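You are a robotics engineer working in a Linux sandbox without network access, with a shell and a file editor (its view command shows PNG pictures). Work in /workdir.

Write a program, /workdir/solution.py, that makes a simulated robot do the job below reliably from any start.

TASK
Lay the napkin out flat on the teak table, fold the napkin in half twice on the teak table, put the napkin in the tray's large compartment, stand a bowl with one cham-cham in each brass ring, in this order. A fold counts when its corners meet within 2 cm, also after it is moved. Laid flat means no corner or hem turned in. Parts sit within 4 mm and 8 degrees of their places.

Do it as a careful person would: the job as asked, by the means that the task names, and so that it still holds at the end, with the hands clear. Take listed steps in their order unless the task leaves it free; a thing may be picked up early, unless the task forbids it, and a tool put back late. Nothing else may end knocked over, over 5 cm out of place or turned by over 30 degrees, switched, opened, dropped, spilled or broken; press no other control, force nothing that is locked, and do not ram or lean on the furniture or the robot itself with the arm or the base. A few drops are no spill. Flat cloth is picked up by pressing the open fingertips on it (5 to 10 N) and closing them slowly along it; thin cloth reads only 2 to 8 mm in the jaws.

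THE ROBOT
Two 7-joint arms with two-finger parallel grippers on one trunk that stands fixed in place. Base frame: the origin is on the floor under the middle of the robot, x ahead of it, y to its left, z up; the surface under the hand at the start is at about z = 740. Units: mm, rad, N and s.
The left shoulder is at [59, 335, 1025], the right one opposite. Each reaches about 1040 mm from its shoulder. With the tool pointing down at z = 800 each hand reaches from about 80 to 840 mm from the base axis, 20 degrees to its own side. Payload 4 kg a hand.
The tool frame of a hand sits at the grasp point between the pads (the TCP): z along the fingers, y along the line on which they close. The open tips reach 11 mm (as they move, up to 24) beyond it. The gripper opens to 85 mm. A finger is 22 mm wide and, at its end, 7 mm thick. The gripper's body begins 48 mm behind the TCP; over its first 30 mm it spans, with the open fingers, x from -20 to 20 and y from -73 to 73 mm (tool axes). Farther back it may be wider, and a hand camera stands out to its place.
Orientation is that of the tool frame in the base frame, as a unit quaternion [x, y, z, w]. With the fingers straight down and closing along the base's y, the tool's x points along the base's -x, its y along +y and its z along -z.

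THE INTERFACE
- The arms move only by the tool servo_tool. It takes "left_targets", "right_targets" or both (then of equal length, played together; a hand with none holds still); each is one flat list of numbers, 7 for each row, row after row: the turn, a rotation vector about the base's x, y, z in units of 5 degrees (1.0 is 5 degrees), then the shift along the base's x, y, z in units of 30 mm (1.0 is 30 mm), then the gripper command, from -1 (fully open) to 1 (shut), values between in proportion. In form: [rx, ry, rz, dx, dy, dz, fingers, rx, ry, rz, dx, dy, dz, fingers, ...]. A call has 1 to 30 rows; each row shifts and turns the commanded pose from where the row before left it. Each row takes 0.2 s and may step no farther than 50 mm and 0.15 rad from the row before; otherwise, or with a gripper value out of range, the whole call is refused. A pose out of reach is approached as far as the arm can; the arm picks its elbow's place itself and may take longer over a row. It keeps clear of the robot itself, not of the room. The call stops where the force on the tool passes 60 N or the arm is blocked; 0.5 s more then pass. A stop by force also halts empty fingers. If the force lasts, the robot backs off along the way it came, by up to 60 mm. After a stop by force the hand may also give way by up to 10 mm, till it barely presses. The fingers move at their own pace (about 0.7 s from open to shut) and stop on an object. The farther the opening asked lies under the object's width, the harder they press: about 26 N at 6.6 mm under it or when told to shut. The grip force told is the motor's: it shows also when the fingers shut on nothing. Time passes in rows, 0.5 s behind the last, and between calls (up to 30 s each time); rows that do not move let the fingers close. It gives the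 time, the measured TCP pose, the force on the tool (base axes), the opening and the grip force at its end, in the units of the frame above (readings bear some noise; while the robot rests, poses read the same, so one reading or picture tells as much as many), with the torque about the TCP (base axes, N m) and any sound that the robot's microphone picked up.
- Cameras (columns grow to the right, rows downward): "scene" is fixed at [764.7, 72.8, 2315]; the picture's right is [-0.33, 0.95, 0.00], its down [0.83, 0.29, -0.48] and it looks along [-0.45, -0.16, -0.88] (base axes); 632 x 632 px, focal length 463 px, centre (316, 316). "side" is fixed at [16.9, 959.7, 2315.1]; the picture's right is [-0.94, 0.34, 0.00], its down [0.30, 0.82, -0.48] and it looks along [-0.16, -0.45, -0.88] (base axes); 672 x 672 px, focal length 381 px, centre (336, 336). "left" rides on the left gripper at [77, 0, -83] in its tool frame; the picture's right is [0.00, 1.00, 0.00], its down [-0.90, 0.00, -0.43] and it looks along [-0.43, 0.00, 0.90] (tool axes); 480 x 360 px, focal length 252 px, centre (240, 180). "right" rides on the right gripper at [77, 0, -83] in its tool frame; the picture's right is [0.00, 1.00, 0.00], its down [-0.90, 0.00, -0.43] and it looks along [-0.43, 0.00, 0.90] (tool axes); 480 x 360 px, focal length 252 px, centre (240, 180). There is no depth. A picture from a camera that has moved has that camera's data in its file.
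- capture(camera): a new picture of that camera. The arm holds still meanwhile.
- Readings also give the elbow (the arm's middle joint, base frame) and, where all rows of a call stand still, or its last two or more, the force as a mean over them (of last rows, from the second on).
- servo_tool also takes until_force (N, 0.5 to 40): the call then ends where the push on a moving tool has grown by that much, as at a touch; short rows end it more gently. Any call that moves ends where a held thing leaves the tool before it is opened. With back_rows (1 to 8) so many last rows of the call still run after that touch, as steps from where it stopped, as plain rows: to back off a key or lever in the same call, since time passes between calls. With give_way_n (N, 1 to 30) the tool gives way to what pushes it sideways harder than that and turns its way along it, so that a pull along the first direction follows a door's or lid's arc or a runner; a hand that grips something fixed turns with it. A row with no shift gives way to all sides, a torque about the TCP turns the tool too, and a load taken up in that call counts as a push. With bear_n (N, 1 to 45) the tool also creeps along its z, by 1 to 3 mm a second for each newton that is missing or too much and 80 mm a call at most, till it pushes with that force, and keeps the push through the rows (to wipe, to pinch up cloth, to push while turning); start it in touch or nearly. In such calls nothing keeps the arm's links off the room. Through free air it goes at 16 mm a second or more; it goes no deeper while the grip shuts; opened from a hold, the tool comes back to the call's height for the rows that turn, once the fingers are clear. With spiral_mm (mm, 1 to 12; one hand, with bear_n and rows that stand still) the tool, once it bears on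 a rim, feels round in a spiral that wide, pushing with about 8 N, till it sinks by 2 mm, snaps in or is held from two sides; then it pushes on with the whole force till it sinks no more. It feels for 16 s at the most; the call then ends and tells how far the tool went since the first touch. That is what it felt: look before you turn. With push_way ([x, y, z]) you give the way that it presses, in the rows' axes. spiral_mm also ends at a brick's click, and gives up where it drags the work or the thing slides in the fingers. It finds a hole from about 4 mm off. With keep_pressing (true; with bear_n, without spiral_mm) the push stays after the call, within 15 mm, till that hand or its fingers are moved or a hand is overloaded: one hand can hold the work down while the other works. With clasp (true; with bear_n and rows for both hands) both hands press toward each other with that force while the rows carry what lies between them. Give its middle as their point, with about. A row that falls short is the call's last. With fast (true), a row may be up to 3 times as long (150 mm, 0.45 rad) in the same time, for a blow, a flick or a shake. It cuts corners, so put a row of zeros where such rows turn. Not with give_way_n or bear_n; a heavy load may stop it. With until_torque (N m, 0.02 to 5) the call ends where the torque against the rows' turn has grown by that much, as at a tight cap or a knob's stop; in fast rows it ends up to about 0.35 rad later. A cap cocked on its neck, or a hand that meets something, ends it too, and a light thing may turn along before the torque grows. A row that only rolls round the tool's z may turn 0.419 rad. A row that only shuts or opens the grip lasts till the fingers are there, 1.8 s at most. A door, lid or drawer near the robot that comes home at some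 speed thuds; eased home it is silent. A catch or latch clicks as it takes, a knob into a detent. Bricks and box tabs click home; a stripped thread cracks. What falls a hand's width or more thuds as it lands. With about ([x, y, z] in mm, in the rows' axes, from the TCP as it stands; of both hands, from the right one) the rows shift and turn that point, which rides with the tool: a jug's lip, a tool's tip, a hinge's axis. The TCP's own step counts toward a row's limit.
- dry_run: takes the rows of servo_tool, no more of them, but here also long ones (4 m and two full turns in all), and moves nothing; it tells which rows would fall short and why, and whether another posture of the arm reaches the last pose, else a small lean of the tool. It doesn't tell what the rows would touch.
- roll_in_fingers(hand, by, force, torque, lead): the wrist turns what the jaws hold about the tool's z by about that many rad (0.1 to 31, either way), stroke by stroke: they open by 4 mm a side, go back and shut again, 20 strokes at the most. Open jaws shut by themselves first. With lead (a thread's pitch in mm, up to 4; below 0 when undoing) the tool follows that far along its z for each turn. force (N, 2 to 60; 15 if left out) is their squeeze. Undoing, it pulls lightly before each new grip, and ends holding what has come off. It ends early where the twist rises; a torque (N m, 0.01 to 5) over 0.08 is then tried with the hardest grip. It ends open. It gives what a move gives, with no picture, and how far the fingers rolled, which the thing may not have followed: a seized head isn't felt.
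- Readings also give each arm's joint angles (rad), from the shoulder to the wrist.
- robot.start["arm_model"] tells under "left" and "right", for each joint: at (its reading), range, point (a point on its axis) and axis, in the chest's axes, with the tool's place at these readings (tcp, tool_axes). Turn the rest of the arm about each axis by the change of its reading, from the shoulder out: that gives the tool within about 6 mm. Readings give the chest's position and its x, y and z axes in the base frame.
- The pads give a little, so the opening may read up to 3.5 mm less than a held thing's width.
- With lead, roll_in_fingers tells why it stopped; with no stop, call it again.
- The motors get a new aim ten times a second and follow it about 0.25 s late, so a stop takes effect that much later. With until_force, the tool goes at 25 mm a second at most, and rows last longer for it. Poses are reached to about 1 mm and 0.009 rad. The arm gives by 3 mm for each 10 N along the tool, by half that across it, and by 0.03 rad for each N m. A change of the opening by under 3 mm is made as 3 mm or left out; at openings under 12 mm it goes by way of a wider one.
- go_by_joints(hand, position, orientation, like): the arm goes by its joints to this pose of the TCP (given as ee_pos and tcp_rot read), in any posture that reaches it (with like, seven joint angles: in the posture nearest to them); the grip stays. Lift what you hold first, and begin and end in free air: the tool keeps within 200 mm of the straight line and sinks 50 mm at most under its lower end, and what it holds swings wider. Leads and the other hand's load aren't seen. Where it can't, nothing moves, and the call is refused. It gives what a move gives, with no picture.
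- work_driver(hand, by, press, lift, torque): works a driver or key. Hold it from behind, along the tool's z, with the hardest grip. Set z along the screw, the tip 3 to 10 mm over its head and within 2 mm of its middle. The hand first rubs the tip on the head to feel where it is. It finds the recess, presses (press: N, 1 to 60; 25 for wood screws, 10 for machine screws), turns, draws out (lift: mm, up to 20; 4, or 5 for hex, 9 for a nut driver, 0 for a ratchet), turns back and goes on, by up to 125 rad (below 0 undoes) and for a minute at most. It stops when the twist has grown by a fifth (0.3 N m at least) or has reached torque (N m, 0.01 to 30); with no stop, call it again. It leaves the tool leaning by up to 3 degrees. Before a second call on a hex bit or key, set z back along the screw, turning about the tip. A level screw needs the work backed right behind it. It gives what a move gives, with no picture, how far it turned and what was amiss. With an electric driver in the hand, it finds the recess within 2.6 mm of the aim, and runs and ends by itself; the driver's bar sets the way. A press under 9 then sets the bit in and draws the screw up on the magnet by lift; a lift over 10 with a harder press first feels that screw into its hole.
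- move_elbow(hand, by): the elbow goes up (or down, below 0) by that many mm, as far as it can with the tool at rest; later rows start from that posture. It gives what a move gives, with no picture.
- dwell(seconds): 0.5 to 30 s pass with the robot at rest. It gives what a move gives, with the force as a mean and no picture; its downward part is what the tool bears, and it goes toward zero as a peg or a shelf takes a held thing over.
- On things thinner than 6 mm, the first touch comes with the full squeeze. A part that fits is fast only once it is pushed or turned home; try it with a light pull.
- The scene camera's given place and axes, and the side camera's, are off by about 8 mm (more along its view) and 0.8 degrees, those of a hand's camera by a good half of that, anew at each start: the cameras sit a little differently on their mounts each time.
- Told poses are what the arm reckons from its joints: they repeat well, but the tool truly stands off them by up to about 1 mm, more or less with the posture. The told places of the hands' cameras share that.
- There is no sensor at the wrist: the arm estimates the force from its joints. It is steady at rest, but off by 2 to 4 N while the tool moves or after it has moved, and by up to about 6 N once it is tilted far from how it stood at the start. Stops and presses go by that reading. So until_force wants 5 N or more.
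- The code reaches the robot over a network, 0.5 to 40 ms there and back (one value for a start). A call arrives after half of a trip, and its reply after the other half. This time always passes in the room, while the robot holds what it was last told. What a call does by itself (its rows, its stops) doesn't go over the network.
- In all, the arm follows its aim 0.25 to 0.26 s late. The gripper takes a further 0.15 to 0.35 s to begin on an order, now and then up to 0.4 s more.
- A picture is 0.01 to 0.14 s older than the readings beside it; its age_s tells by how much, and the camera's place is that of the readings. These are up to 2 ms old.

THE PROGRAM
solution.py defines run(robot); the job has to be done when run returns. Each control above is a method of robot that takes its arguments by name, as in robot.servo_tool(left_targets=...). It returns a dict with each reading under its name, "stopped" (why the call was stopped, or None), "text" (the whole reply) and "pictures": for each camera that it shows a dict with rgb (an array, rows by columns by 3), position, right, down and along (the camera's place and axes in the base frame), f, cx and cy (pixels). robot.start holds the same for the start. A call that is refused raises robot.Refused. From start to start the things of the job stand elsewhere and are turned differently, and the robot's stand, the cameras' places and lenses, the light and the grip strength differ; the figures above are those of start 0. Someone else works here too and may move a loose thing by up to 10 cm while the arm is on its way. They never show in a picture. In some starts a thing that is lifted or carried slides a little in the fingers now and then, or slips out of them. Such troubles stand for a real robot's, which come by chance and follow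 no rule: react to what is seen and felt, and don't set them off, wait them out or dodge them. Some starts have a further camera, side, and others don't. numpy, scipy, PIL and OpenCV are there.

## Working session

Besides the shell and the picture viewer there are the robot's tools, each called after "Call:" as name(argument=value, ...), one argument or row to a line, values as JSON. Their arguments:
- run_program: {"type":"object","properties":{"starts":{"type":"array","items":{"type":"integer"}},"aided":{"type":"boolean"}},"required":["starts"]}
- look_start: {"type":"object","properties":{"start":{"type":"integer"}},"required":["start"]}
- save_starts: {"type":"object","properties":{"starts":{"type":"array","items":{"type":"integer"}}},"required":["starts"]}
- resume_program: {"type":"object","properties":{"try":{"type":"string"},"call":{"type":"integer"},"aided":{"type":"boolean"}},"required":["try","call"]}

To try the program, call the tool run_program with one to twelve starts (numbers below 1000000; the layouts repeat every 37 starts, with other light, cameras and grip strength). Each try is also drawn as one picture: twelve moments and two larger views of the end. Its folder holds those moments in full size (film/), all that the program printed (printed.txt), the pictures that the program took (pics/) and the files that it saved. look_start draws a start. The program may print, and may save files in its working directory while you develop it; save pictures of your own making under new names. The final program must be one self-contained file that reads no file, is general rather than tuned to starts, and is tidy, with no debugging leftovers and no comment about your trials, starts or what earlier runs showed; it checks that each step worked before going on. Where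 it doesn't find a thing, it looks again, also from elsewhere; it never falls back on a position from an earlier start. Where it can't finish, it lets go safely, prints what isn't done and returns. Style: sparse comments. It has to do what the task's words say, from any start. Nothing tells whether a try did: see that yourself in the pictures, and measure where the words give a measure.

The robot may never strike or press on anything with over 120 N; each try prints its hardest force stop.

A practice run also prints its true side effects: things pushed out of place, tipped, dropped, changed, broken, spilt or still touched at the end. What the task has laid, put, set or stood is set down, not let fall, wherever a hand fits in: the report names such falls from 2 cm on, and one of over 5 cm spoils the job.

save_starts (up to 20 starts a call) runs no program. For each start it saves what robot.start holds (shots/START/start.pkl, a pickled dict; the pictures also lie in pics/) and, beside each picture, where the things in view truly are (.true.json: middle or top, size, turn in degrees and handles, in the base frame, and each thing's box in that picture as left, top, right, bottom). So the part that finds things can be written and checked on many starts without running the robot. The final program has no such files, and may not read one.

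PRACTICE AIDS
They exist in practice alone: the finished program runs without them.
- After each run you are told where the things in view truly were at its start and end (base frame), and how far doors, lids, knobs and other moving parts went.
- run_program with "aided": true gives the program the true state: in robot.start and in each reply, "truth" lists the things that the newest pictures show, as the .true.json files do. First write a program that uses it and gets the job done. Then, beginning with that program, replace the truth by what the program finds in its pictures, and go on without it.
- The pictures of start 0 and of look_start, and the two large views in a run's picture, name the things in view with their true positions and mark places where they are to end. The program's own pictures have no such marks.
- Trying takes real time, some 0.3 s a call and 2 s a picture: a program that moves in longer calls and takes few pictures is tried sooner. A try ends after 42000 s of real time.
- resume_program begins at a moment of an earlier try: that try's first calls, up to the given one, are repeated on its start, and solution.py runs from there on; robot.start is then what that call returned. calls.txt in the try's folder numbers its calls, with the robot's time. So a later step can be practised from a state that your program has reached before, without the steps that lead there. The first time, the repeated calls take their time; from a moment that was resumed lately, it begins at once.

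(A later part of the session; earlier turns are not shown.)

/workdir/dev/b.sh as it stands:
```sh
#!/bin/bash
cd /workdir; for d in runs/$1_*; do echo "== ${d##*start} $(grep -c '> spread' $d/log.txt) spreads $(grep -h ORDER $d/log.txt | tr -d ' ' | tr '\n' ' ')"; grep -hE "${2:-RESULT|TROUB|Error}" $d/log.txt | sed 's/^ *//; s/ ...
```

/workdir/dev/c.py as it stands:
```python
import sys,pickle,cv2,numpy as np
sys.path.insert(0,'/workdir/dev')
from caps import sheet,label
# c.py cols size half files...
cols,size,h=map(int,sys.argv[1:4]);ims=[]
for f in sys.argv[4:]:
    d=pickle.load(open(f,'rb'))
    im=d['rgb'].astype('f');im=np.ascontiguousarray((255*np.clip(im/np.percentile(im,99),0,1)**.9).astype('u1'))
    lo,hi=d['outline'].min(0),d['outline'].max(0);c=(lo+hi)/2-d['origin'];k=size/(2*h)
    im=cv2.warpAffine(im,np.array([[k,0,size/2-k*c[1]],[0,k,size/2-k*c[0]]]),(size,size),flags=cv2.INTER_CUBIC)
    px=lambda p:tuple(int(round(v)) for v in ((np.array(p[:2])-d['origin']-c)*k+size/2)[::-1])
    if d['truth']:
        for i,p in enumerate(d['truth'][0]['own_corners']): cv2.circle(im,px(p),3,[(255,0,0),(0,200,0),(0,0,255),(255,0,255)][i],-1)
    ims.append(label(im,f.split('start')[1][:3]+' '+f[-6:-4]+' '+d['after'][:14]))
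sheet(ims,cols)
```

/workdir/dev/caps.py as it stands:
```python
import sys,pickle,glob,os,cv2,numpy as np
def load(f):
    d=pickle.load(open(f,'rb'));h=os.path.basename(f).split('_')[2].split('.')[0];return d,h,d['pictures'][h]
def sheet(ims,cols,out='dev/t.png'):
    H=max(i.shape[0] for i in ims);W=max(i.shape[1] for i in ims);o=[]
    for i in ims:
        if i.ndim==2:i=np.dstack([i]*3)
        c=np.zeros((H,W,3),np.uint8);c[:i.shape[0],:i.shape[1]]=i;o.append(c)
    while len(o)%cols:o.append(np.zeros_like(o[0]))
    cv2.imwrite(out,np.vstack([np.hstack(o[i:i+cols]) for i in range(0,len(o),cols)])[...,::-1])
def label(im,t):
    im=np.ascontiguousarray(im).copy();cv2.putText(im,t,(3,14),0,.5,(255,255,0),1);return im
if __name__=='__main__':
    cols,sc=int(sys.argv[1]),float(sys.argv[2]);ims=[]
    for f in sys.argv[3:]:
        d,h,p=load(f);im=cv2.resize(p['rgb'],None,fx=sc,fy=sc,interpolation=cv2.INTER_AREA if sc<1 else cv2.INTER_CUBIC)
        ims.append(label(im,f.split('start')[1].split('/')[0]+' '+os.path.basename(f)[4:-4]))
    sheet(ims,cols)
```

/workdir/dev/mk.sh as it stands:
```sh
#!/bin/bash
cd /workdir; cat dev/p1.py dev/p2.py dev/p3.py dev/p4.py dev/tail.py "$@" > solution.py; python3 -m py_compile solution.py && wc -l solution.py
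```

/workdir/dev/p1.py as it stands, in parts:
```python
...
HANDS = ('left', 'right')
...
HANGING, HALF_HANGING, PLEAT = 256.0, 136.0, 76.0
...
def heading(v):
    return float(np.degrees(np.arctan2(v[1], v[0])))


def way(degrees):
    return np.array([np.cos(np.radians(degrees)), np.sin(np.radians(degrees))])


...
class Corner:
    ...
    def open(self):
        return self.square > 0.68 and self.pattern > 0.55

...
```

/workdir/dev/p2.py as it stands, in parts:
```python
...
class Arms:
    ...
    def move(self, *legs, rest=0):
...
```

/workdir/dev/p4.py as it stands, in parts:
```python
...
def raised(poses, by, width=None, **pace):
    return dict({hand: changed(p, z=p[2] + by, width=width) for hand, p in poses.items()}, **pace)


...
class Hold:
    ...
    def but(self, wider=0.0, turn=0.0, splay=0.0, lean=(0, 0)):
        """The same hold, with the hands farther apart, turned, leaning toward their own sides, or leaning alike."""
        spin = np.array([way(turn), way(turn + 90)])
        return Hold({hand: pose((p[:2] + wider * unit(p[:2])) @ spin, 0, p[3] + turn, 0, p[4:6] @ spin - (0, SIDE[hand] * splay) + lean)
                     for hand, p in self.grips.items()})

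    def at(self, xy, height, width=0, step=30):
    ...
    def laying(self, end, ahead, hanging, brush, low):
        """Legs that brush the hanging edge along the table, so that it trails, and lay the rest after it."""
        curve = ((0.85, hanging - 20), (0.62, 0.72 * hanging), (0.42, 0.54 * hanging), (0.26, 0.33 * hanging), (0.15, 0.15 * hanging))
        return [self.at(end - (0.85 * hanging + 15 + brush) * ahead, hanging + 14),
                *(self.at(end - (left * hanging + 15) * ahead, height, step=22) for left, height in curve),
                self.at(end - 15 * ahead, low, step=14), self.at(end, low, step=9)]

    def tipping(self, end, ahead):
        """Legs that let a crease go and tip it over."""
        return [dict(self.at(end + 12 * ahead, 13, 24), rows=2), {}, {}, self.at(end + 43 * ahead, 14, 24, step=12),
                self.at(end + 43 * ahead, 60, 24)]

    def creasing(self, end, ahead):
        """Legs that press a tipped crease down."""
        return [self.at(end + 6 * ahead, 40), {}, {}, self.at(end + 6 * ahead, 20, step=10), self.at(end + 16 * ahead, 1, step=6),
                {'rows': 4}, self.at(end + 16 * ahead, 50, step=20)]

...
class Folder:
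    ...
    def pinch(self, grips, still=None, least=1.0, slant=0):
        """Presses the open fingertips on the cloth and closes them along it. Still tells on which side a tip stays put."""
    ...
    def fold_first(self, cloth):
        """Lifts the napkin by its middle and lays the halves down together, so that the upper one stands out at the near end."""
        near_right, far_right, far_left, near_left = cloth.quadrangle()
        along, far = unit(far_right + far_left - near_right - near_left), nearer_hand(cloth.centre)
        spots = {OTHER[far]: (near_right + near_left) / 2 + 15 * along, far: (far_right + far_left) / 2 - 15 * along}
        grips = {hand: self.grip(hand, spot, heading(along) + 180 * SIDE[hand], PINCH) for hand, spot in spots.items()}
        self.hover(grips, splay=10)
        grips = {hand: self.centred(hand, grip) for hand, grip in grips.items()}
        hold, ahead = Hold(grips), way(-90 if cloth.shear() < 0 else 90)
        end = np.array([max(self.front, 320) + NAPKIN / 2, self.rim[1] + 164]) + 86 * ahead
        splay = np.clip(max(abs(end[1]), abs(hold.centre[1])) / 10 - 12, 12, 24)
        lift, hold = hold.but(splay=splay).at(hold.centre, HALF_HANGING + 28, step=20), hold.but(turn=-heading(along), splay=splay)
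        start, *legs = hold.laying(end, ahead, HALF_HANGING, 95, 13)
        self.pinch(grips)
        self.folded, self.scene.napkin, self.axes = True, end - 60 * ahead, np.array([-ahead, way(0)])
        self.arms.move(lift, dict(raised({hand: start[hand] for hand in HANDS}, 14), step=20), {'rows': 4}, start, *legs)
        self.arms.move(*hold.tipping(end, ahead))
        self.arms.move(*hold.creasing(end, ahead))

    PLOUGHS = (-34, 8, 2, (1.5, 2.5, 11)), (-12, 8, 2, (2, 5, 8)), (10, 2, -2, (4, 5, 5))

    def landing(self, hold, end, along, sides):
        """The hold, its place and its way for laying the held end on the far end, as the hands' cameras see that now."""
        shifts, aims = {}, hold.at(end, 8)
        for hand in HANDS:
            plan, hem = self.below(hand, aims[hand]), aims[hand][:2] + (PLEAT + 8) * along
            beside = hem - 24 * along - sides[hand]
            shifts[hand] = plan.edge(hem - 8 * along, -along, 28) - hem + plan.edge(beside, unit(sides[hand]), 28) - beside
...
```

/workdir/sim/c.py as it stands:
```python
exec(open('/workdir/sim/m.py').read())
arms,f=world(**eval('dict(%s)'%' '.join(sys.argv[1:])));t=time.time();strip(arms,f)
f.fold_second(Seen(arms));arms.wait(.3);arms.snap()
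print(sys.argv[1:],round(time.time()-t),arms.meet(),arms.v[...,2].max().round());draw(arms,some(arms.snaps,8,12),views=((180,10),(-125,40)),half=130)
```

```bash
cd /workdir; python3 - <<'E'
p=open('dev/p4.py').read()
old=p[p.index("        splay = np.clip(max(abs(end[1]), abs(hold.centre[1]))"):p.index("    PLOUGHS =")]
new='''        splay = np.clip(max(abs(end[1]), abs(hold.centre[1])) / 20 - 2, 6, 13)
        lift = hold.but(splay=splay + 6).at(hold.centre, HALF_HANGING + 28, step=20)
        hold = hold.but(turn=-heading(along), splay=splay, lean=-(splay + 7) * ahead)
        start, *legs = hold.laying(end - 4 * ahead, ahead, HALF_HANGING, 95, 3)
        self.pinch(grips)
        self.folded, self.scene.napkin, self.axes = True, end - 60 * ahead, np.array([-ahead, way(0)])
        self.arms.move(lift, dict(raised({hand: start[hand] for hand in HANDS}, 14), step=20), {'rows': 4}, start, *legs)
        self.arms.move(hold.at(end, 12, step=6), *hold.tipping(end, ahead))
        self.arms.move(*hold.creasing(end, ahead))

'''
p=p.replace(old,new)
open('dev/p4.py','w').write(p)
E
dev/mk.sh dev/x41.py; python3 dev/t29.py 2>&1 | cut -c1-42 | paste - -; grep -c "out of reach\|fell short" runs/104_*/log.txt runs/095_*/log.txt | grep -v ":0"
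```

```text
1696 solution.py
[483. -92.] -1 f1 l25/25 g119|f2 l12/12 g1	[483. -92.] 1 f1 l19/19 g143|f2 l12/12 g12
[483. -42.] -1 f1 l20/20 g135|f2 l12/12 g1	[483. -42.] 1 f1 l19/19 g143|f2 l12/12 g12
[483.   8.] -1 f1 l19/19 g143|f2 l12/12 g1	[483.   8.] 1 f1 l19/19 g143|f2 l12/12 g12
[483.  58.] -1 f1 l19/19 g143|f2 l12/12 g1	[483.  58.] 1 f1 l19/19 g143|f2 l12/12 g12
[ 533. -242.] -1 f1 l33/33 g105|f2 l16/14 	[ 533. -242.] 1 f1 l30/30 g126|f2 l12/12 g
[533. -42.] -1 f1 l20/20 g135|f2 l12/12 g1	[533. -42.] 1 f1 l19/19 g143|f2 l12/12 g12
[533.   8.] -1 f1 l19/19 g143|f2 l12/12 g1	[533.   8.] 1 f1 l19/19 g143|f2 l12/12 g12
[533.  58.] -1 f1 l19/19 g143|f2 l12/12 g1	[533.  58.] 1 f1 l19/19 g143|f2 l12/12 g12
[ 583. -142.] -1 f1 l30/30 g110|f2 l12/12 	[ 583. -142.] 1 f1 l20/20 g141|f2 l12/12 g
[583. -92.] -1 f1 l25/25 g121|f2 l12/12 g1	[583. -92.] 1 f1 l19/19 g143|f2 l12/12 g12
[583. -42.] -1 f1 l20/20 g137|f2 l12/12 g1	[583. -42.] 1 f1 l19/19 g143|f2 l12/12 g12
[ 633. -142.] -1 f1 l30/30 g106|f2 l12/12 	[ 633. -142.] 1 f1 l20/20 g127|f2 l12/12 g
[633. -92.] -1 f1 l25/25 g125|f2 l12/12 g1	[633. -92.] 1 f1 l19/19 g133|f2 l12/12 g12
[633. -42.] -1 f1 l20/20 g135|f2 l12/12 g1	[633. -42.] 1 f1 l19/19 g143|f2 l12/12 g12
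[683. -92.] -1 f1 l26/25 g109|f2 l13/12 g1	[683. -92.] 1 f1 l19/19 g109|f2 l12/12 g12
[683.   8.] -1 f1 l24/19 g119|f2 l12/12 g1	[683.   8.] 1 f1 l21/21 g119|f2 l12/12 g12
[683. 208.] -1 f1 l21/21 g108|f2 l12/12 g1	[683. 208.] 1 f1 l28/28 g99|f2 l18/18 g125
[683. 308.] -1 f1 l31/31 g105|f2 l27/27 g1	[683. 308.] 1 f1 l33/33 g105|f2 l37/37 g12
[ 733. -142.] -1 f1 l31/30 g74|f2 l37/37 g	[ 733. -142.] 1 f1 l22/20 g74|f2 l27/27 g1
runs/095_start801/log.txt:1
```

```bash
cd /workdir; for s in 830 837; do echo == $s; grep -E '> (spread|toss|pull_apart|open_ear)|TROUB' runs/104_start$s/log.txt | sed 's/^ *//; s/{.*}//' | cut -c1-60 | tr '\n' '|'; done; python3 dev/c.py 8 200 200 runs/104_start830/cloth_*.pkl runs/104_start837/cloth_*.pkl
```

```text
== 830
> pull_apart |> spread  -90 1|> spread  -90 1|> pull_apart |> pull_apart |> toss|> pull_apart |> spread  -90 1|> spread  0 1|> spread  0 1 right|> spread  0 -1|> open_ear [ 483.1 -140.3] [-0.6 -0.8] 31.20954204726756|> open_ear [ 495.3 -151.7] [-0.7 -0.7] 30.245514546537155|== 837
> pull_apart |> spread  0 1|> spread  0 1|> spread  -90 -1|> spread  0 1|> spread  0 1 left|> spread  -90 1|> spread  -90 1|> spread  0 1|> spread  -90 1|> spread  90 1|
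```

View /workdir/dev/t.png

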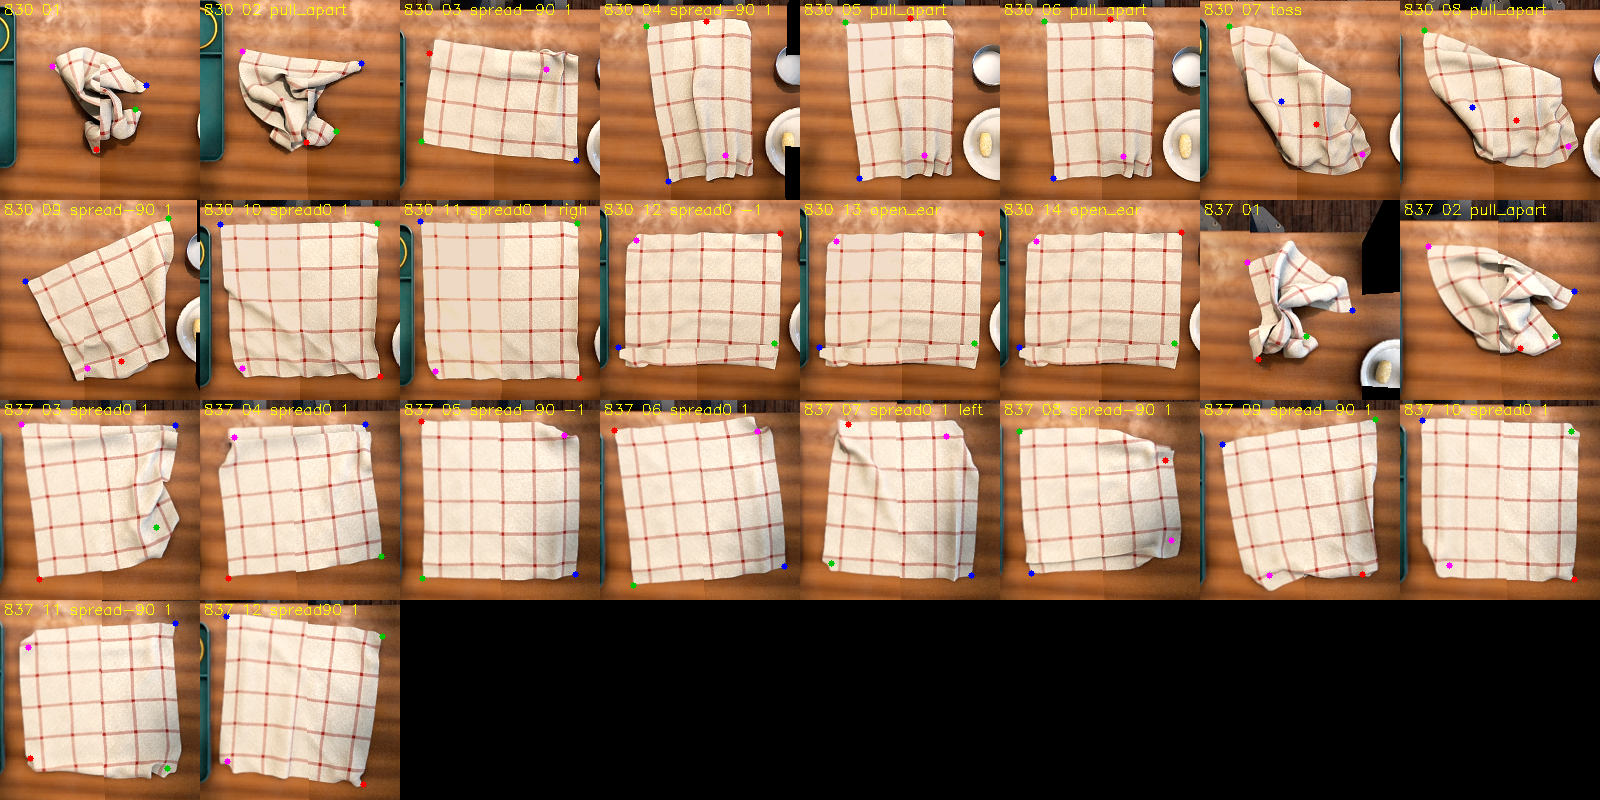

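```bash
cd /workdir; wc -l dev/p?.py dev/tail.py dev/x41.py; cat dev/p1.py
```

```text
  443 dev/p1.py
  186 dev/p2.py
  365 dev/p3.py
  578 dev/p4.py
   67 dev/tail.py
   57 dev/x41.py
 1696 total
"""Lay out and fold the napkin, put it in the tray, and serve two bowls of cham-cham."""
import contextlib
import itertools

import cv2
import numpy as np
from scipy import ndimage
from scipy.optimize import minimize
from scipy.spatial.transform import Rotation

TABLE, TABLE_SIZE = 740.0, np.array([580.0, 955.0])
NAPKIN, FIRST_STRIPE = 310.0, 31.0
TRAY_FLOOR, TRAY_RIM, TRAY_SIZE = TABLE + 4, TABLE + 18, (310.0, 210.0)
RING_TOP, RING_INNER, RING_OUTER = TABLE + 8, 36.0, 41.0
BOWL_RADIUS, BOWL_HEIGHT = 37.5, 28.0
PLATE_RADIUS, PLATE_RIM, PLATE_FLOOR = 70.0, TABLE + 16, TABLE + 5
SWEET_LENGTH, SWEET_WIDTH, SWEET_HEIGHT = 46.0, 24.0, 20.0

HANDS = ('left', 'right')
SIDE = {'left': 1, 'right': -1}
OTHER = {'left': 'right', 'right': 'left'}
SHOULDER = {hand: np.array([59.0, 335.0 * side, 1025.0]) for hand, side in SIDE.items()}
CAMERA_AT = np.array([77.0, 0.0, -83.0])
CAMERA_AXES = np.array([[0, 1, 0], [-0.9027, 0, -0.4302], [-0.4302, 0, 0.9027]])
UPPER_ARM, FOREARM, WRIST = 420.8, 314.4, 309.5
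DOWN = Rotation.from_quat([0, 1, 0, 0])
OPEN = 85.0
CLEAR, CARRY = TABLE + 100, 38.0
CLOTH, LANE = TABLE + 1.4, 355.0
FINGER, PINCH, PRESS = 22.0, 46.0, 7.5
HANGING, HALF_HANGING, PLEAT = 256.0, 136.0, 76.0
TRIES = 4


class Trouble(Exception):
    """A step did not work out."""


def norm(v):
    return float(np.linalg.norm(v))


def unit(v):
    return np.asarray(v, float) / (norm(v) + 1e-9)


def heading(v):
    return float(np.degrees(np.arctan2(v[1], v[0])))


def way(degrees):
    return np.array([np.cos(np.radians(degrees)), np.sin(np.radians(degrees))])


def wrapped(degrees):
    return (degrees + 180) % 360 - 180


def left_of(v):
    return np.array([-v[1], v[0]])


# ---------------------------------------------------------------- pictures

def mount_offset(picture):
    """Shift (mm) and roll (rad) of a hand camera on its mount, from the edges of the open pads."""
    edges = [((11, 44, 6), (11, 44, -23.5), (0, 1, 0), 2), ((11, 49.2, -2), (11, 49.2, -23.5), (0, -1, 0), 2),
             ((11, 45, -25.5), (11, 48.2, -25.5), (0, 0, 1), 2), ((11, 43, 8.7), (11, 44, 8.7), (0, 0, 1), 0),
             ((-11, 42.5, 4), (-11, 42.5, -20), (-1, 0, 0), 0), ((7, 42.5, 11.8), (-6, 42.5, 11.8), (0, 0, 1), 0)]
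    pairs, channels = [], []
    for (start, end, brighter, channel), side in itertools.product(edges, (1, -1)):
        line = np.linspace(start, end, 8)
        pairs.append(np.stack([line + 0.5 * np.array(brighter), line - 0.5 * np.array(brighter)]) * (1, side, 1))
        channels += [channel] * 8
    points = (np.concatenate(pairs, 1) - CAMERA_AT) @ CAMERA_AXES.T
    root = np.sqrt(picture['rgb'].astype(np.float32))

    def contrast(image, guesses, enough):
        seen = points - guesses[:, None, None, :3]
        u, v = np.moveaxis(seen[..., :2] / seen[..., 2:] * picture['f'], -1, 0)
        roll = guesses[:, 3, None, None] / 200
        where = [picture['cy'] - 0.5 + v + roll * u, picture['cx'] - 0.5 + u - roll * v, np.broadcast_to(channels, u.shape)]
        level = ndimage.map_coordinates(image, where, order=1)
        return np.tanh((level[:, 0] - level[:, 1]) / enough).mean(1)

    grid = np.mgrid[-11:12, -11:12, -18:19:2, 0:1].reshape(4, -1).T.astype(float)
    likely = -0.004 * ((grid[:, :3] / (3, 3, 6)) ** 2).sum(1)
    best = grid[np.argmax(contrast(cv2.GaussianBlur(root, (0, 0), 1.5), grid, 0.5) + likely)]
    fine = cv2.GaussianBlur(root, (0, 0), 0.8)
    best = minimize(lambda guess: -contrast(fine, guess[None], 20)[0], best, method='Nelder-Mead',
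                    options={'initial_simplex': np.vstack([best, best + np.eye(4)]), 'xatol': 0.03, 'fatol': 5e-5}).x
    return best[:3] - (0, 0, 1), best[3] / 200


class Shot:
    """A picture from a hand camera, with the mount's offset taken out."""

    def __init__(self, picture, offset, past_fingers=False):
        axes = np.array([picture['right'], picture['down'], picture['along']], float)
        self.rgb = picture['rgb'].astype(np.float32)
        self.centre = np.array(picture['position']) + offset[0] @ axes
        self.axes = Rotation.from_rotvec([0, 0, offset[1]]).as_matrix() @ axes
        self.f, self.cx, self.cy = picture['f'], picture['cx'], picture['cy']
        self.past_fingers = past_fingers

    def sample(self, points):
        """The colours at these points, and which of them are in view and clear of the open fingers."""
        seen = (points - self.centre) @ self.axes.T
        u, v = np.moveaxis(seen[..., :2] / np.maximum(seen[..., 2:], 1) * self.f, -1, 0)
        inside = (abs(u) < self.cx - 2) & (abs(v) < self.cy - 2)
        clear = (v < 25 + 0.5 * np.maximum(abs(u) - 135, 0)) | ((abs(u) < 64) & (v < 130)) | self.past_fingers
        colours = cv2.remap(self.rgb, (u + self.cx - 0.5).astype(np.float32), (v + self.cy - 0.5).astype(np.float32),
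                            cv2.INTER_CUBIC)
        return np.maximum(colours, 0), inside & clear


class Plan:
    """The level z seen from straight above, put together from shots. Rows run along x, columns along y."""

    def __init__(self, shots, z, centre, half, scale):
        size = np.broadcast_to(2 * np.asarray(half) / scale, 2).astype(int)
        self.shots, self.scale, self.origin = shots, scale, np.asarray(centre[:2], float) - half
        self.xy = self.origin + scale * np.moveaxis(np.mgrid[:size[0], :size[1]], 0, -1)
        points = np.dstack([self.xy, np.full(size, z)])
        self.rgb, best = np.zeros((*size, 3), np.float32), np.zeros(size)
        for shot in shots:
            colours, clear = shot.sample(points)
            shared = clear & (best > 0)
            pale = shared & np.all([rgb.min(-1) > 0.5 * rgb.max(-1) + 10 for rgb in (colours, self.rgb)], 0)
            shared = pale if pale.sum() * scale ** 2 > 6000 else shared
            if shared.sum() > 500:
                colours *= np.median((self.rgb[shared] + 4) / (colours[shared] + 4), 0)
            steepness = clear * (shot.centre[2] - z) / np.linalg.norm(points - shot.centre, axis=-1)
            self.rgb[steepness > best] = colours[steepness > best]
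            best = np.maximum(best, steepness)
        self.seen = best > 0
        level = np.log(self.blur(self.rgb, 1.0) + 4)
        self.red, self.yellow, self.light = level[..., 0] - level[..., 1], level[..., 1] - level[..., 2], level[..., 1]
        self.woody = np.minimum(self.red, self.yellow)
        self.teal = self.seen & (self.red < -0.3)
        self.cream = np.clip((self.yellow - self.red) / 0.2, 0, 1.2) * (self.red < 0.36) * ~self.teal
        self.brass = self.seen * np.clip((self.yellow - np.maximum(self.red, 0) - 0.1) / 0.3, 0, 1)

    def blur(self, image, mm):
        return cv2.GaussianBlur(image.astype(np.float32), (0, 0), mm / self.scale)

    def disc(self, mm):
        width = 2 * max(1, round(mm / self.scale)) + 1
        return cv2.getStructuringElement(cv2.MORPH_ELLIPSE, (width, width))

    def shape(self, mask, operation, mm):
        return cv2.morphologyEx(mask.astype(np.uint8), operation, self.disc(mm)) > 0

    def within(self, centre, radius):
        return np.linalg.norm(self.xy - centre, axis=-1) < radius

    def at(self, image, points):
        index = (np.asarray(points) - self.origin) / self.scale
        return ndimage.map_coordinates(image.astype(np.float32), np.moveaxis(index, -1, 0), order=1)

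    def peaks(self, score, least, apart):
        found, score = [], score.copy()
        while score.max() > least:
            index = np.unravel_index(np.argmax(score), score.shape)
            found.append(self.xy[index])
            score[self.within(self.xy[index], apart)] = least
        return found

    def ovals(self, length, width, headings=(0,), fill=None):
        """For each heading and centre, how well an oval with these half axes runs along edges and encloses the fill."""
        root = self.blur(np.sqrt(self.rgb), max(0.8, 0.7 * self.scale))
        gx, gy = (np.gradient(root, axis=axis) for axis in (0, 1))
        gain = self.shape(self.seen, cv2.MORPH_ERODE, 3 * self.scale) / ((gx ** 2 + gy ** 2).sum(-1) + 0.25)
        edges = ((gx + 1j * gy) ** 2).sum(-1) * gain
        reach = int(length / self.scale) + 6
        grid = self.scale * np.moveaxis(np.mgrid[-reach:reach + 1, -reach:reach + 1], 0, -1)
        scores = []
        for along in map(way, headings):
            level = np.linalg.norm(grid @ np.array([along / length, left_of(along) / width]).T, axis=-1)
            normal = np.gradient(level, axis=0) + 1j * np.gradient(level, axis=1) + 1e-9
            outside = (level - 1) / abs(normal)
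            band = np.exp(-0.5 * outside ** 2)
            turn = band * (normal / abs(normal)) ** 2 / band.sum()
            scores.append(correlate(edges.real, turn.real) + correlate(edges.imag, turn.imag))
            if fill is not None:
                inner, outer = outside < 0, (outside > 0) & (outside < 5)
                scores[-1] += correlate(fill, inner / inner.sum() - outer / outer.sum())
        return np.array(scores)

    def stripe(self, point, across):
        """The middle of the napkin's stripe that runs past a point, or the point itself where none shows."""
        offsets = np.arange(-28, 28, 0.25)
        band = point + offsets[:, None, None] * across + np.outer(np.arange(-9, 10), left_of(across))
        profile = np.median(self.at(self.red - self.yellow, band), 1)
        profile = (ndimage.gaussian_filter1d(profile, 10) - ndimage.gaussian_filter1d(profile, 32)) * (abs(offsets) < 20)
        return point + offsets[np.argmax(profile)] * across * (profile.max() > 0.015)

    def edge(self, point, inward, within=16):
        """Where the wood gives way to the napkin on a line through a point."""
        offsets = np.arange(-within - 8, within + 8, 0.25)
        band = point + offsets[:, None, None] * inward + np.outer(np.arange(-7, 8), left_of(inward))
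        pale = self.light / 2 - self.red / 2 - self.yellow
        rise = ndimage.gaussian_filter1d(np.median(self.at(pale, band), 1), 5, order=1)
        rise *= (abs(offsets) < within) & ndimage.binary_erosion(self.at(self.seen, band).min(1) > 0.99, iterations=16)
        return point + offsets[np.argmax(rise)] * inward * (rise.max() > 0.004)

    def share(self, mask, radius):
        """For each centre, the share of a disc that the mask covers."""
        return correlate(mask & self.seen, self.disc(radius) / self.disc(radius).sum())


def correlate(image, kernel):
    return cv2.filter2D(image.astype(np.float32), -1, kernel, borderType=cv2.BORDER_CONSTANT)


def largest(mask, weight=None):
    labels, count = ndimage.label(mask)
    if not count:
        return mask
    return labels == 1 + np.argmax(ndimage.sum(mask if weight is None else weight, labels, range(1, count + 1)))


def find_table(plan):
    """Lower and upper corner of the teak top: the box of its size that holds the most light wood."""
    wood = plan.seen & (plan.woody > 0.2)
    if wood.sum() * plan.scale ** 2 < 40000:
        return None
    wood &= plan.light > np.percentile(plan.light[wood], 70) - 0.65
    wood &= plan.woody > 0.5 * np.median(plan.woody[wood])
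    score = ndimage.uniform_filter(wood - 0.3 * plan.seen, np.round(TABLE_SIZE / plan.scale).astype(int), mode='constant')
    return plan.xy[score > score.max() - 0.001].mean(0) + np.outer((-0.5, 0.5), TABLE_SIZE)


def find_tray(plan, allowed):
    """Lower and upper corner of the tray's rim. Its floor may be white with glare, so the walls have to do."""
    walls = plan.shape(plan.seen & allowed & (plan.red < -0.25), cv2.MORPH_OPEN, 1.5)
    tray = walls & largest(plan.shape(walls, cv2.MORPH_DILATE, 9))
    if not tray.any() or abs(np.ptp(plan.xy[tray], axis=0) - TRAY_SIZE).max() > 18:
        return None
    return np.array([plan.xy[tray].min(0), plan.xy[tray].max(0)])


def find_rings(plan):
    reach = int((RING_OUTER + 6) / plan.scale)
    radius = plan.scale * np.hypot(*np.mgrid[-reach:reach + 1, -reach:reach + 1])
    ring = (radius > RING_INNER) & (radius < RING_OUTER)
    around = (abs(radius - RING_INNER + 3) < 2) | (abs(radius - RING_OUTER - 3) < 2)
    score = correlate(plan.blur(plan.brass, 0.8), ring / ring.sum() - around / around.sum())
    return plan.peaks(score, 0.25, 2 * RING_OUTER)


def find_dishes(plan, radius, allowed=True):
    """Centres of round grey or white dishes, the clearest first. An empty ring in glare is none."""
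    grey = plan.share((plan.red < 0.3) & ~plan.teal & (plan.light > 3), radius - 4)
    around = plan.share(plan.brass > 0.5, 45) - 0.44 * plan.share(plan.brass > 0.5, 30)
    wood, sweet = plan.share(plan.red > 0.3, radius + 25), plan.share(plan.cream > 0.5, 18)
    return [centre for centre in plan.peaks(plan.ovals(radius, radius)[0] * (grey > 0.4) * allowed, 0.4, 1.7 * radius)
            if plan.at(grey, [centre]) > 0.6 and plan.at((around < 0.1) | (wood > 0.3) | (sweet > 0.3), [centre])]


def find_sweets(plan, allowed=True):
    """Centre and heading of each cham-cham, the clearest first."""
    headings = np.arange(0, 180, 6)
    scores = plan.ovals(SWEET_LENGTH / 2, SWEET_WIDTH / 2, headings, plan.cream)
    best = scores.max(0) * (plan.share(plan.cream > 0.4, 8) > 0.7) * allowed
    return [(centre, headings[np.argmax([plan.at(score, [centre])[0] for score in scores])])
            for centre in plan.peaks(best, 0.85, SWEET_WIDTH - 2)]


class Corner:
    """A tip of the napkin's outline: its place, the ways its two edges leave it, and how like a true corner it is."""

    def __init__(self, index, place, ahead, back):
        self.index, self.place, self.ahead, self.back = index, place, ahead, back
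        self.inward = unit(left_of(ahead) - left_of(back))
        self.angle = float(np.degrees(np.arccos(np.clip(ahead @ back, -1, 1))))
        self.square = self.pattern = 0.0

    @property
    def open(self):
        return self.square > 0.68 and self.pattern > 0.55

    @property
    def clean(self):
        return self.square > 0.7 and self.pattern > 0.64

    @property
    def likeness(self):
        return self.square + max(self.pattern, 0)


class Cloth:
    """The napkin as it lies in a plan."""

    def __init__(self, plan, allowed):
        self.plan = plan
        pale = plan.seen & allowed & (plan.red > -0.2) & (plan.light > 2.6)
        pink = plan.red - plan.yellow
        stripes = pale & (pink > 0.03) & (plan.woody < 0.35)
        weight = pale & (plan.red > -0.05) & (pink > -0.3)
        pink = np.maximum(pink - plan.blur(pink * weight, 9) / (plan.blur(weight, 9) + 1e-3), 0) * weight
        stripes &= plan.blur(pink, 1.3) > 0.09
        core = largest(plan.shape(pale & (plan.woody < 0.3), cv2.MORPH_OPEN, 4), stripes)
        if (core & stripes).sum() * plan.scale ** 2 < 300:
            raise Trouble('the napkin is not in view')
        around = plan.shape(stripes & core, cv2.MORPH_DILATE, 5)
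        white = np.median(plan.woody[around])
        self.mask = self.grow(around & (plan.woody < white + 0.07) & (plan.red > white - 0.1), ~pale, white)
        self.pink = plan.blur(np.minimum(pink, 0.14) * self.mask, 1.5)
        self.area = self.mask.sum() * plan.scale ** 2
        self.centre = plan.xy[self.mask].mean(0)
        self.whole = not (plan.shape(self.mask, cv2.MORPH_DILATE, 4) & ~np.pad(plan.seen[1:-1, 1:-1], 1)).any()
        self.outline = self.trace()
        self.corners = self.find_corners()

    def grow(self, seeds, barred, white):
        """Floods from the stripes and from plain wood and tray, so that glare beside the cloth is left out."""
        plan = self.plan
        plain = (plan.woody > white + 0.23) | (plan.red < white - 0.2)
        markers = np.where(barred | plan.shape(plain, cv2.MORPH_ERODE, 2), 1, 2 * seeds)
        relief = np.dstack([250 * plan.woody + 60, 70 * np.log(plan.blur(plan.rgb[..., 2], 1) + 4) - 150, 0 * plan.woody])
        flooded = cv2.watershed(np.clip(relief, 0, 255).astype(np.uint8), markers.astype(np.int32))
        mask = plan.blur(np.select([flooded == 2, flooded < 0], [1, 0.5]), 1.2) > 0.5
        return ndimage.binary_fill_holes(largest(plan.shape(mask, cv2.MORPH_OPEN, 2), seeds))

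    def trace(self):
        """The outline, counterclockwise, a point for each millimetre."""
        contour = max(cv2.findContours(self.mask.astype(np.uint8), cv2.RETR_EXTERNAL, cv2.CHAIN_APPROX_NONE)[0], key=len)
        points = self.plan.origin + self.plan.scale * contour[:, 0, ::-1]
        if cv2.contourArea(points.astype(np.float32), oriented=True) < 0:
            points = points[::-1]
        points = ndimage.gaussian_filter1d(points, 1.0, axis=0, mode='wrap')
        run = np.r_[0, np.cumsum(np.linalg.norm(np.diff(points, axis=0), axis=1))]
        return np.column_stack([np.interp(np.arange(0, run[-1]), run, column) for column in points.T])

    def find_corners(self):
        outline = self.outline
        ahead, back = np.roll(outline, -14, 0) - outline, np.roll(outline, 14, 0) - outline
        inner = np.degrees(np.arctan2(back[:, 1], back[:, 0]) - np.arctan2(ahead[:, 1], ahead[:, 0])) % 360
        tips = list(np.flatnonzero((inner < 140) & (inner == ndimage.minimum_filter1d(inner, 25, mode='wrap'))))
        for farthest in np.argmax(outline @ way(np.arange(45, 360, 90)), 0):
            if all(norm(outline[farthest] - outline[tip]) > 40 for tip in tips):
                tips.append(farthest)
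        corners = []
        for index in tips:
            arms = [np.take(outline, index + sign * np.arange(5, 26), 0, mode='wrap') for sign in (1, -1)]
            ways = [unit(arm[10:].mean(0) - arm[:11].mean(0)) for arm in arms]
            normals = np.array([left_of(w) for w in ways])
            place = np.linalg.lstsq(normals, [n @ arm.mean(0) for n, arm in zip(normals, arms)], rcond=None)[0]
            corner = Corner(index, place if norm(place - outline[index]) < 7 else outline[index], *ways)
            self.judge(corner)
            corners.append(corner)
        return corners

    def judge(self, corner):
        """Compares the outline with a right angle, and the stripes with those of a true corner."""
        sides = np.array([way(heading(corner.inward) + turn) for turn in (-45, 45)])
        grid = np.moveaxis(np.mgrid[-13:28:2, -13:28:2], 0, -1)
        cloth, quadrant = self.plan.at(self.mask, corner.place + grid @ sides), (grid > 0).all(-1)
        weight = np.exp(-np.linalg.norm(grid, axis=-1) / 15)
        corner.square = 1 - (weight * abs(cloth - quadrant)).sum() / (weight * quadrant).sum()
        sides = np.array([way(heading(corner.inward) + turn * np.clip(corner.angle, 76, 104)) for turn in (-0.5, 0.5)])
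        grid = np.moveaxis(np.mgrid[4:52:2, 4:52:2], 0, -1)
        seen = (self.plan.at(self.pink, corner.place + grid @ sides) + 1e-6 * grid[..., 0]).ravel()
        corner.pattern = max(np.corrcoef(seen, np.exp(-0.5 * ((grid - stripes) / 4) ** 2).sum(-1).ravel())[0, 1]
                             for stripes in itertools.product(FIRST_STRIPE + np.array([-4, -1, 2, 5]), repeat=2))

    def quadrangle(self):
        """The corners near right, far right, far left and near left, by lines fitted to the sides."""
        box = cv2.boxPoints(cv2.minAreaRect(self.outline.astype(np.float32)))
        if cv2.contourArea(box, oriented=True) < 0:
            box = box[::-1]
        box = np.roll(box, -np.argmax((np.roll(box, -1, 0) - box)[:, 0] / np.linalg.norm(np.roll(box, -1, 0) - box, axis=1)), 0)
        sides = np.roll(box, -1, 0) - box
        gaps = np.array([(self.outline - start) @ left_of(unit(side)) for start, side in zip(box, sides)])
        lines = []
        for k in range(4):
            points = self.outline[np.argmin(gaps, 0) == k]
            line = cv2.fitLine(points.astype(np.float32), cv2.DIST_HUBER, 0, 0.01, 0.01).ravel()
            lines.append((left_of(line[:2]), left_of(line[:2]) @ line[2:]))
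        return np.array([np.linalg.lstsq([lines[k - 1][0], lines[k][0]], [lines[k - 1][1], lines[k][1]], rcond=None)[0]
                         for k in range(4)])

    def measures(self, short, long, spare):
        """Whether the napkin fills a rectangle of this size and stands out by no more than so much."""
        sides = np.sort(cv2.minAreaRect(self.outline.astype(np.float32))[1]) - (short, long)
        return self.whole and sides.min() > -10 and sides.max() < spare and self.area > 0.92 * short * long

    def length(self):
        return 2 * cv2.minEnclosingCircle(self.outline.astype(np.float32))[1]

    def halved(self):
        return self.measures(NAPKIN / 2, NAPKIN + 5, 21)

    def quartered(self):
        return self.measures(NAPKIN / 2, NAPKIN / 2, 30)

    def square(self, roughly):
        """For the twice folded napkin: its corners from its old centre along the second crease and on, and its axes from there."""
        corners = self.quadrangle()
        corners = corners[np.argmax(corners @ roughly.T @ [(-1, 1, 1, -1), (-1, -1, 1, 1)], 0)]
        crease = unit(corners[1:3].sum(0) - corners[::3].sum(0))
        return corners, np.array([crease, np.sign(np.linalg.det(roughly)) * left_of(crease)])

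    def shortfall(self, roughly):
        """How far the layers below stand out beyond the top layer's free corner, which its crossing stripes give away."""
        corners, axes = self.square(roughly)
        crossings = corners[2] + np.moveaxis(np.mgrid[-66:-12, -72:-12], 0, -1).reshape(-1, 2) @ axes
        guesses = []
        for turn in range(-15, 10, 3):
            ways = np.array([way(turn), way(turn + 90)]) @ axes
            arms = [self.plan.at(self.pink, crossings[:, None] + np.outer(np.arange(-50, 24, 2), w)).mean(1) for w in ways]
            score = arms[0] * arms[1]
            guesses.append((score.max(), *(crossings[np.argmax(score)] + FIRST_STRIPE * ways.sum(0))))
        beyond = (self.outline - max(guesses)[1:]) @ axes.T
        return np.array([np.max(beyond[abs(beyond[:, 1 - k]) < 28, k], initial=0) for k in (0, 1)])

    def tips(self):
        return [min(self.corners, key=lambda tip: norm(tip.place - corner)) for corner in self.quadrangle()]

    def shear(self):
        """How much longer the diagonal from the near right corner is than the other."""
        places = [tip.place for tip in self.tips()]
        return norm(places[0] - places[2]) - norm(places[1] - places[3])

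    def skew(self):
        corners = self.quadrangle()
        return heading(corners[1:3].sum(0) - corners[::3].sum(0))

    def ears(self):
        """For each turned-in corner of the spread napkin: the middle of its fold, and the way to where the corner belongs."""
        ears = []
        for corner in cv2.boxPoints(cv2.minAreaRect(self.outline.astype(np.float32))):
            fold = self.outline[np.argmin(np.linalg.norm(self.outline - corner, axis=1))]
            if 8 < norm(corner - fold) < 60 and not min(self.corners, key=lambda tip: norm(tip.place - corner)).open:
                ears.append((fold, corner - fold))
        return ears

    def lies_flat(self):
        tips = self.tips()
        sides = np.array([norm(tips[k].place - tips[k - 1].place) for k in range(4)])
        return (self.whole and self.area > 0.98 * NAPKIN ** 2 and abs(sides - NAPKIN - 1).max() < 15
                and abs(self.shear()) < 26 and all(tip.open for tip in tips))
```

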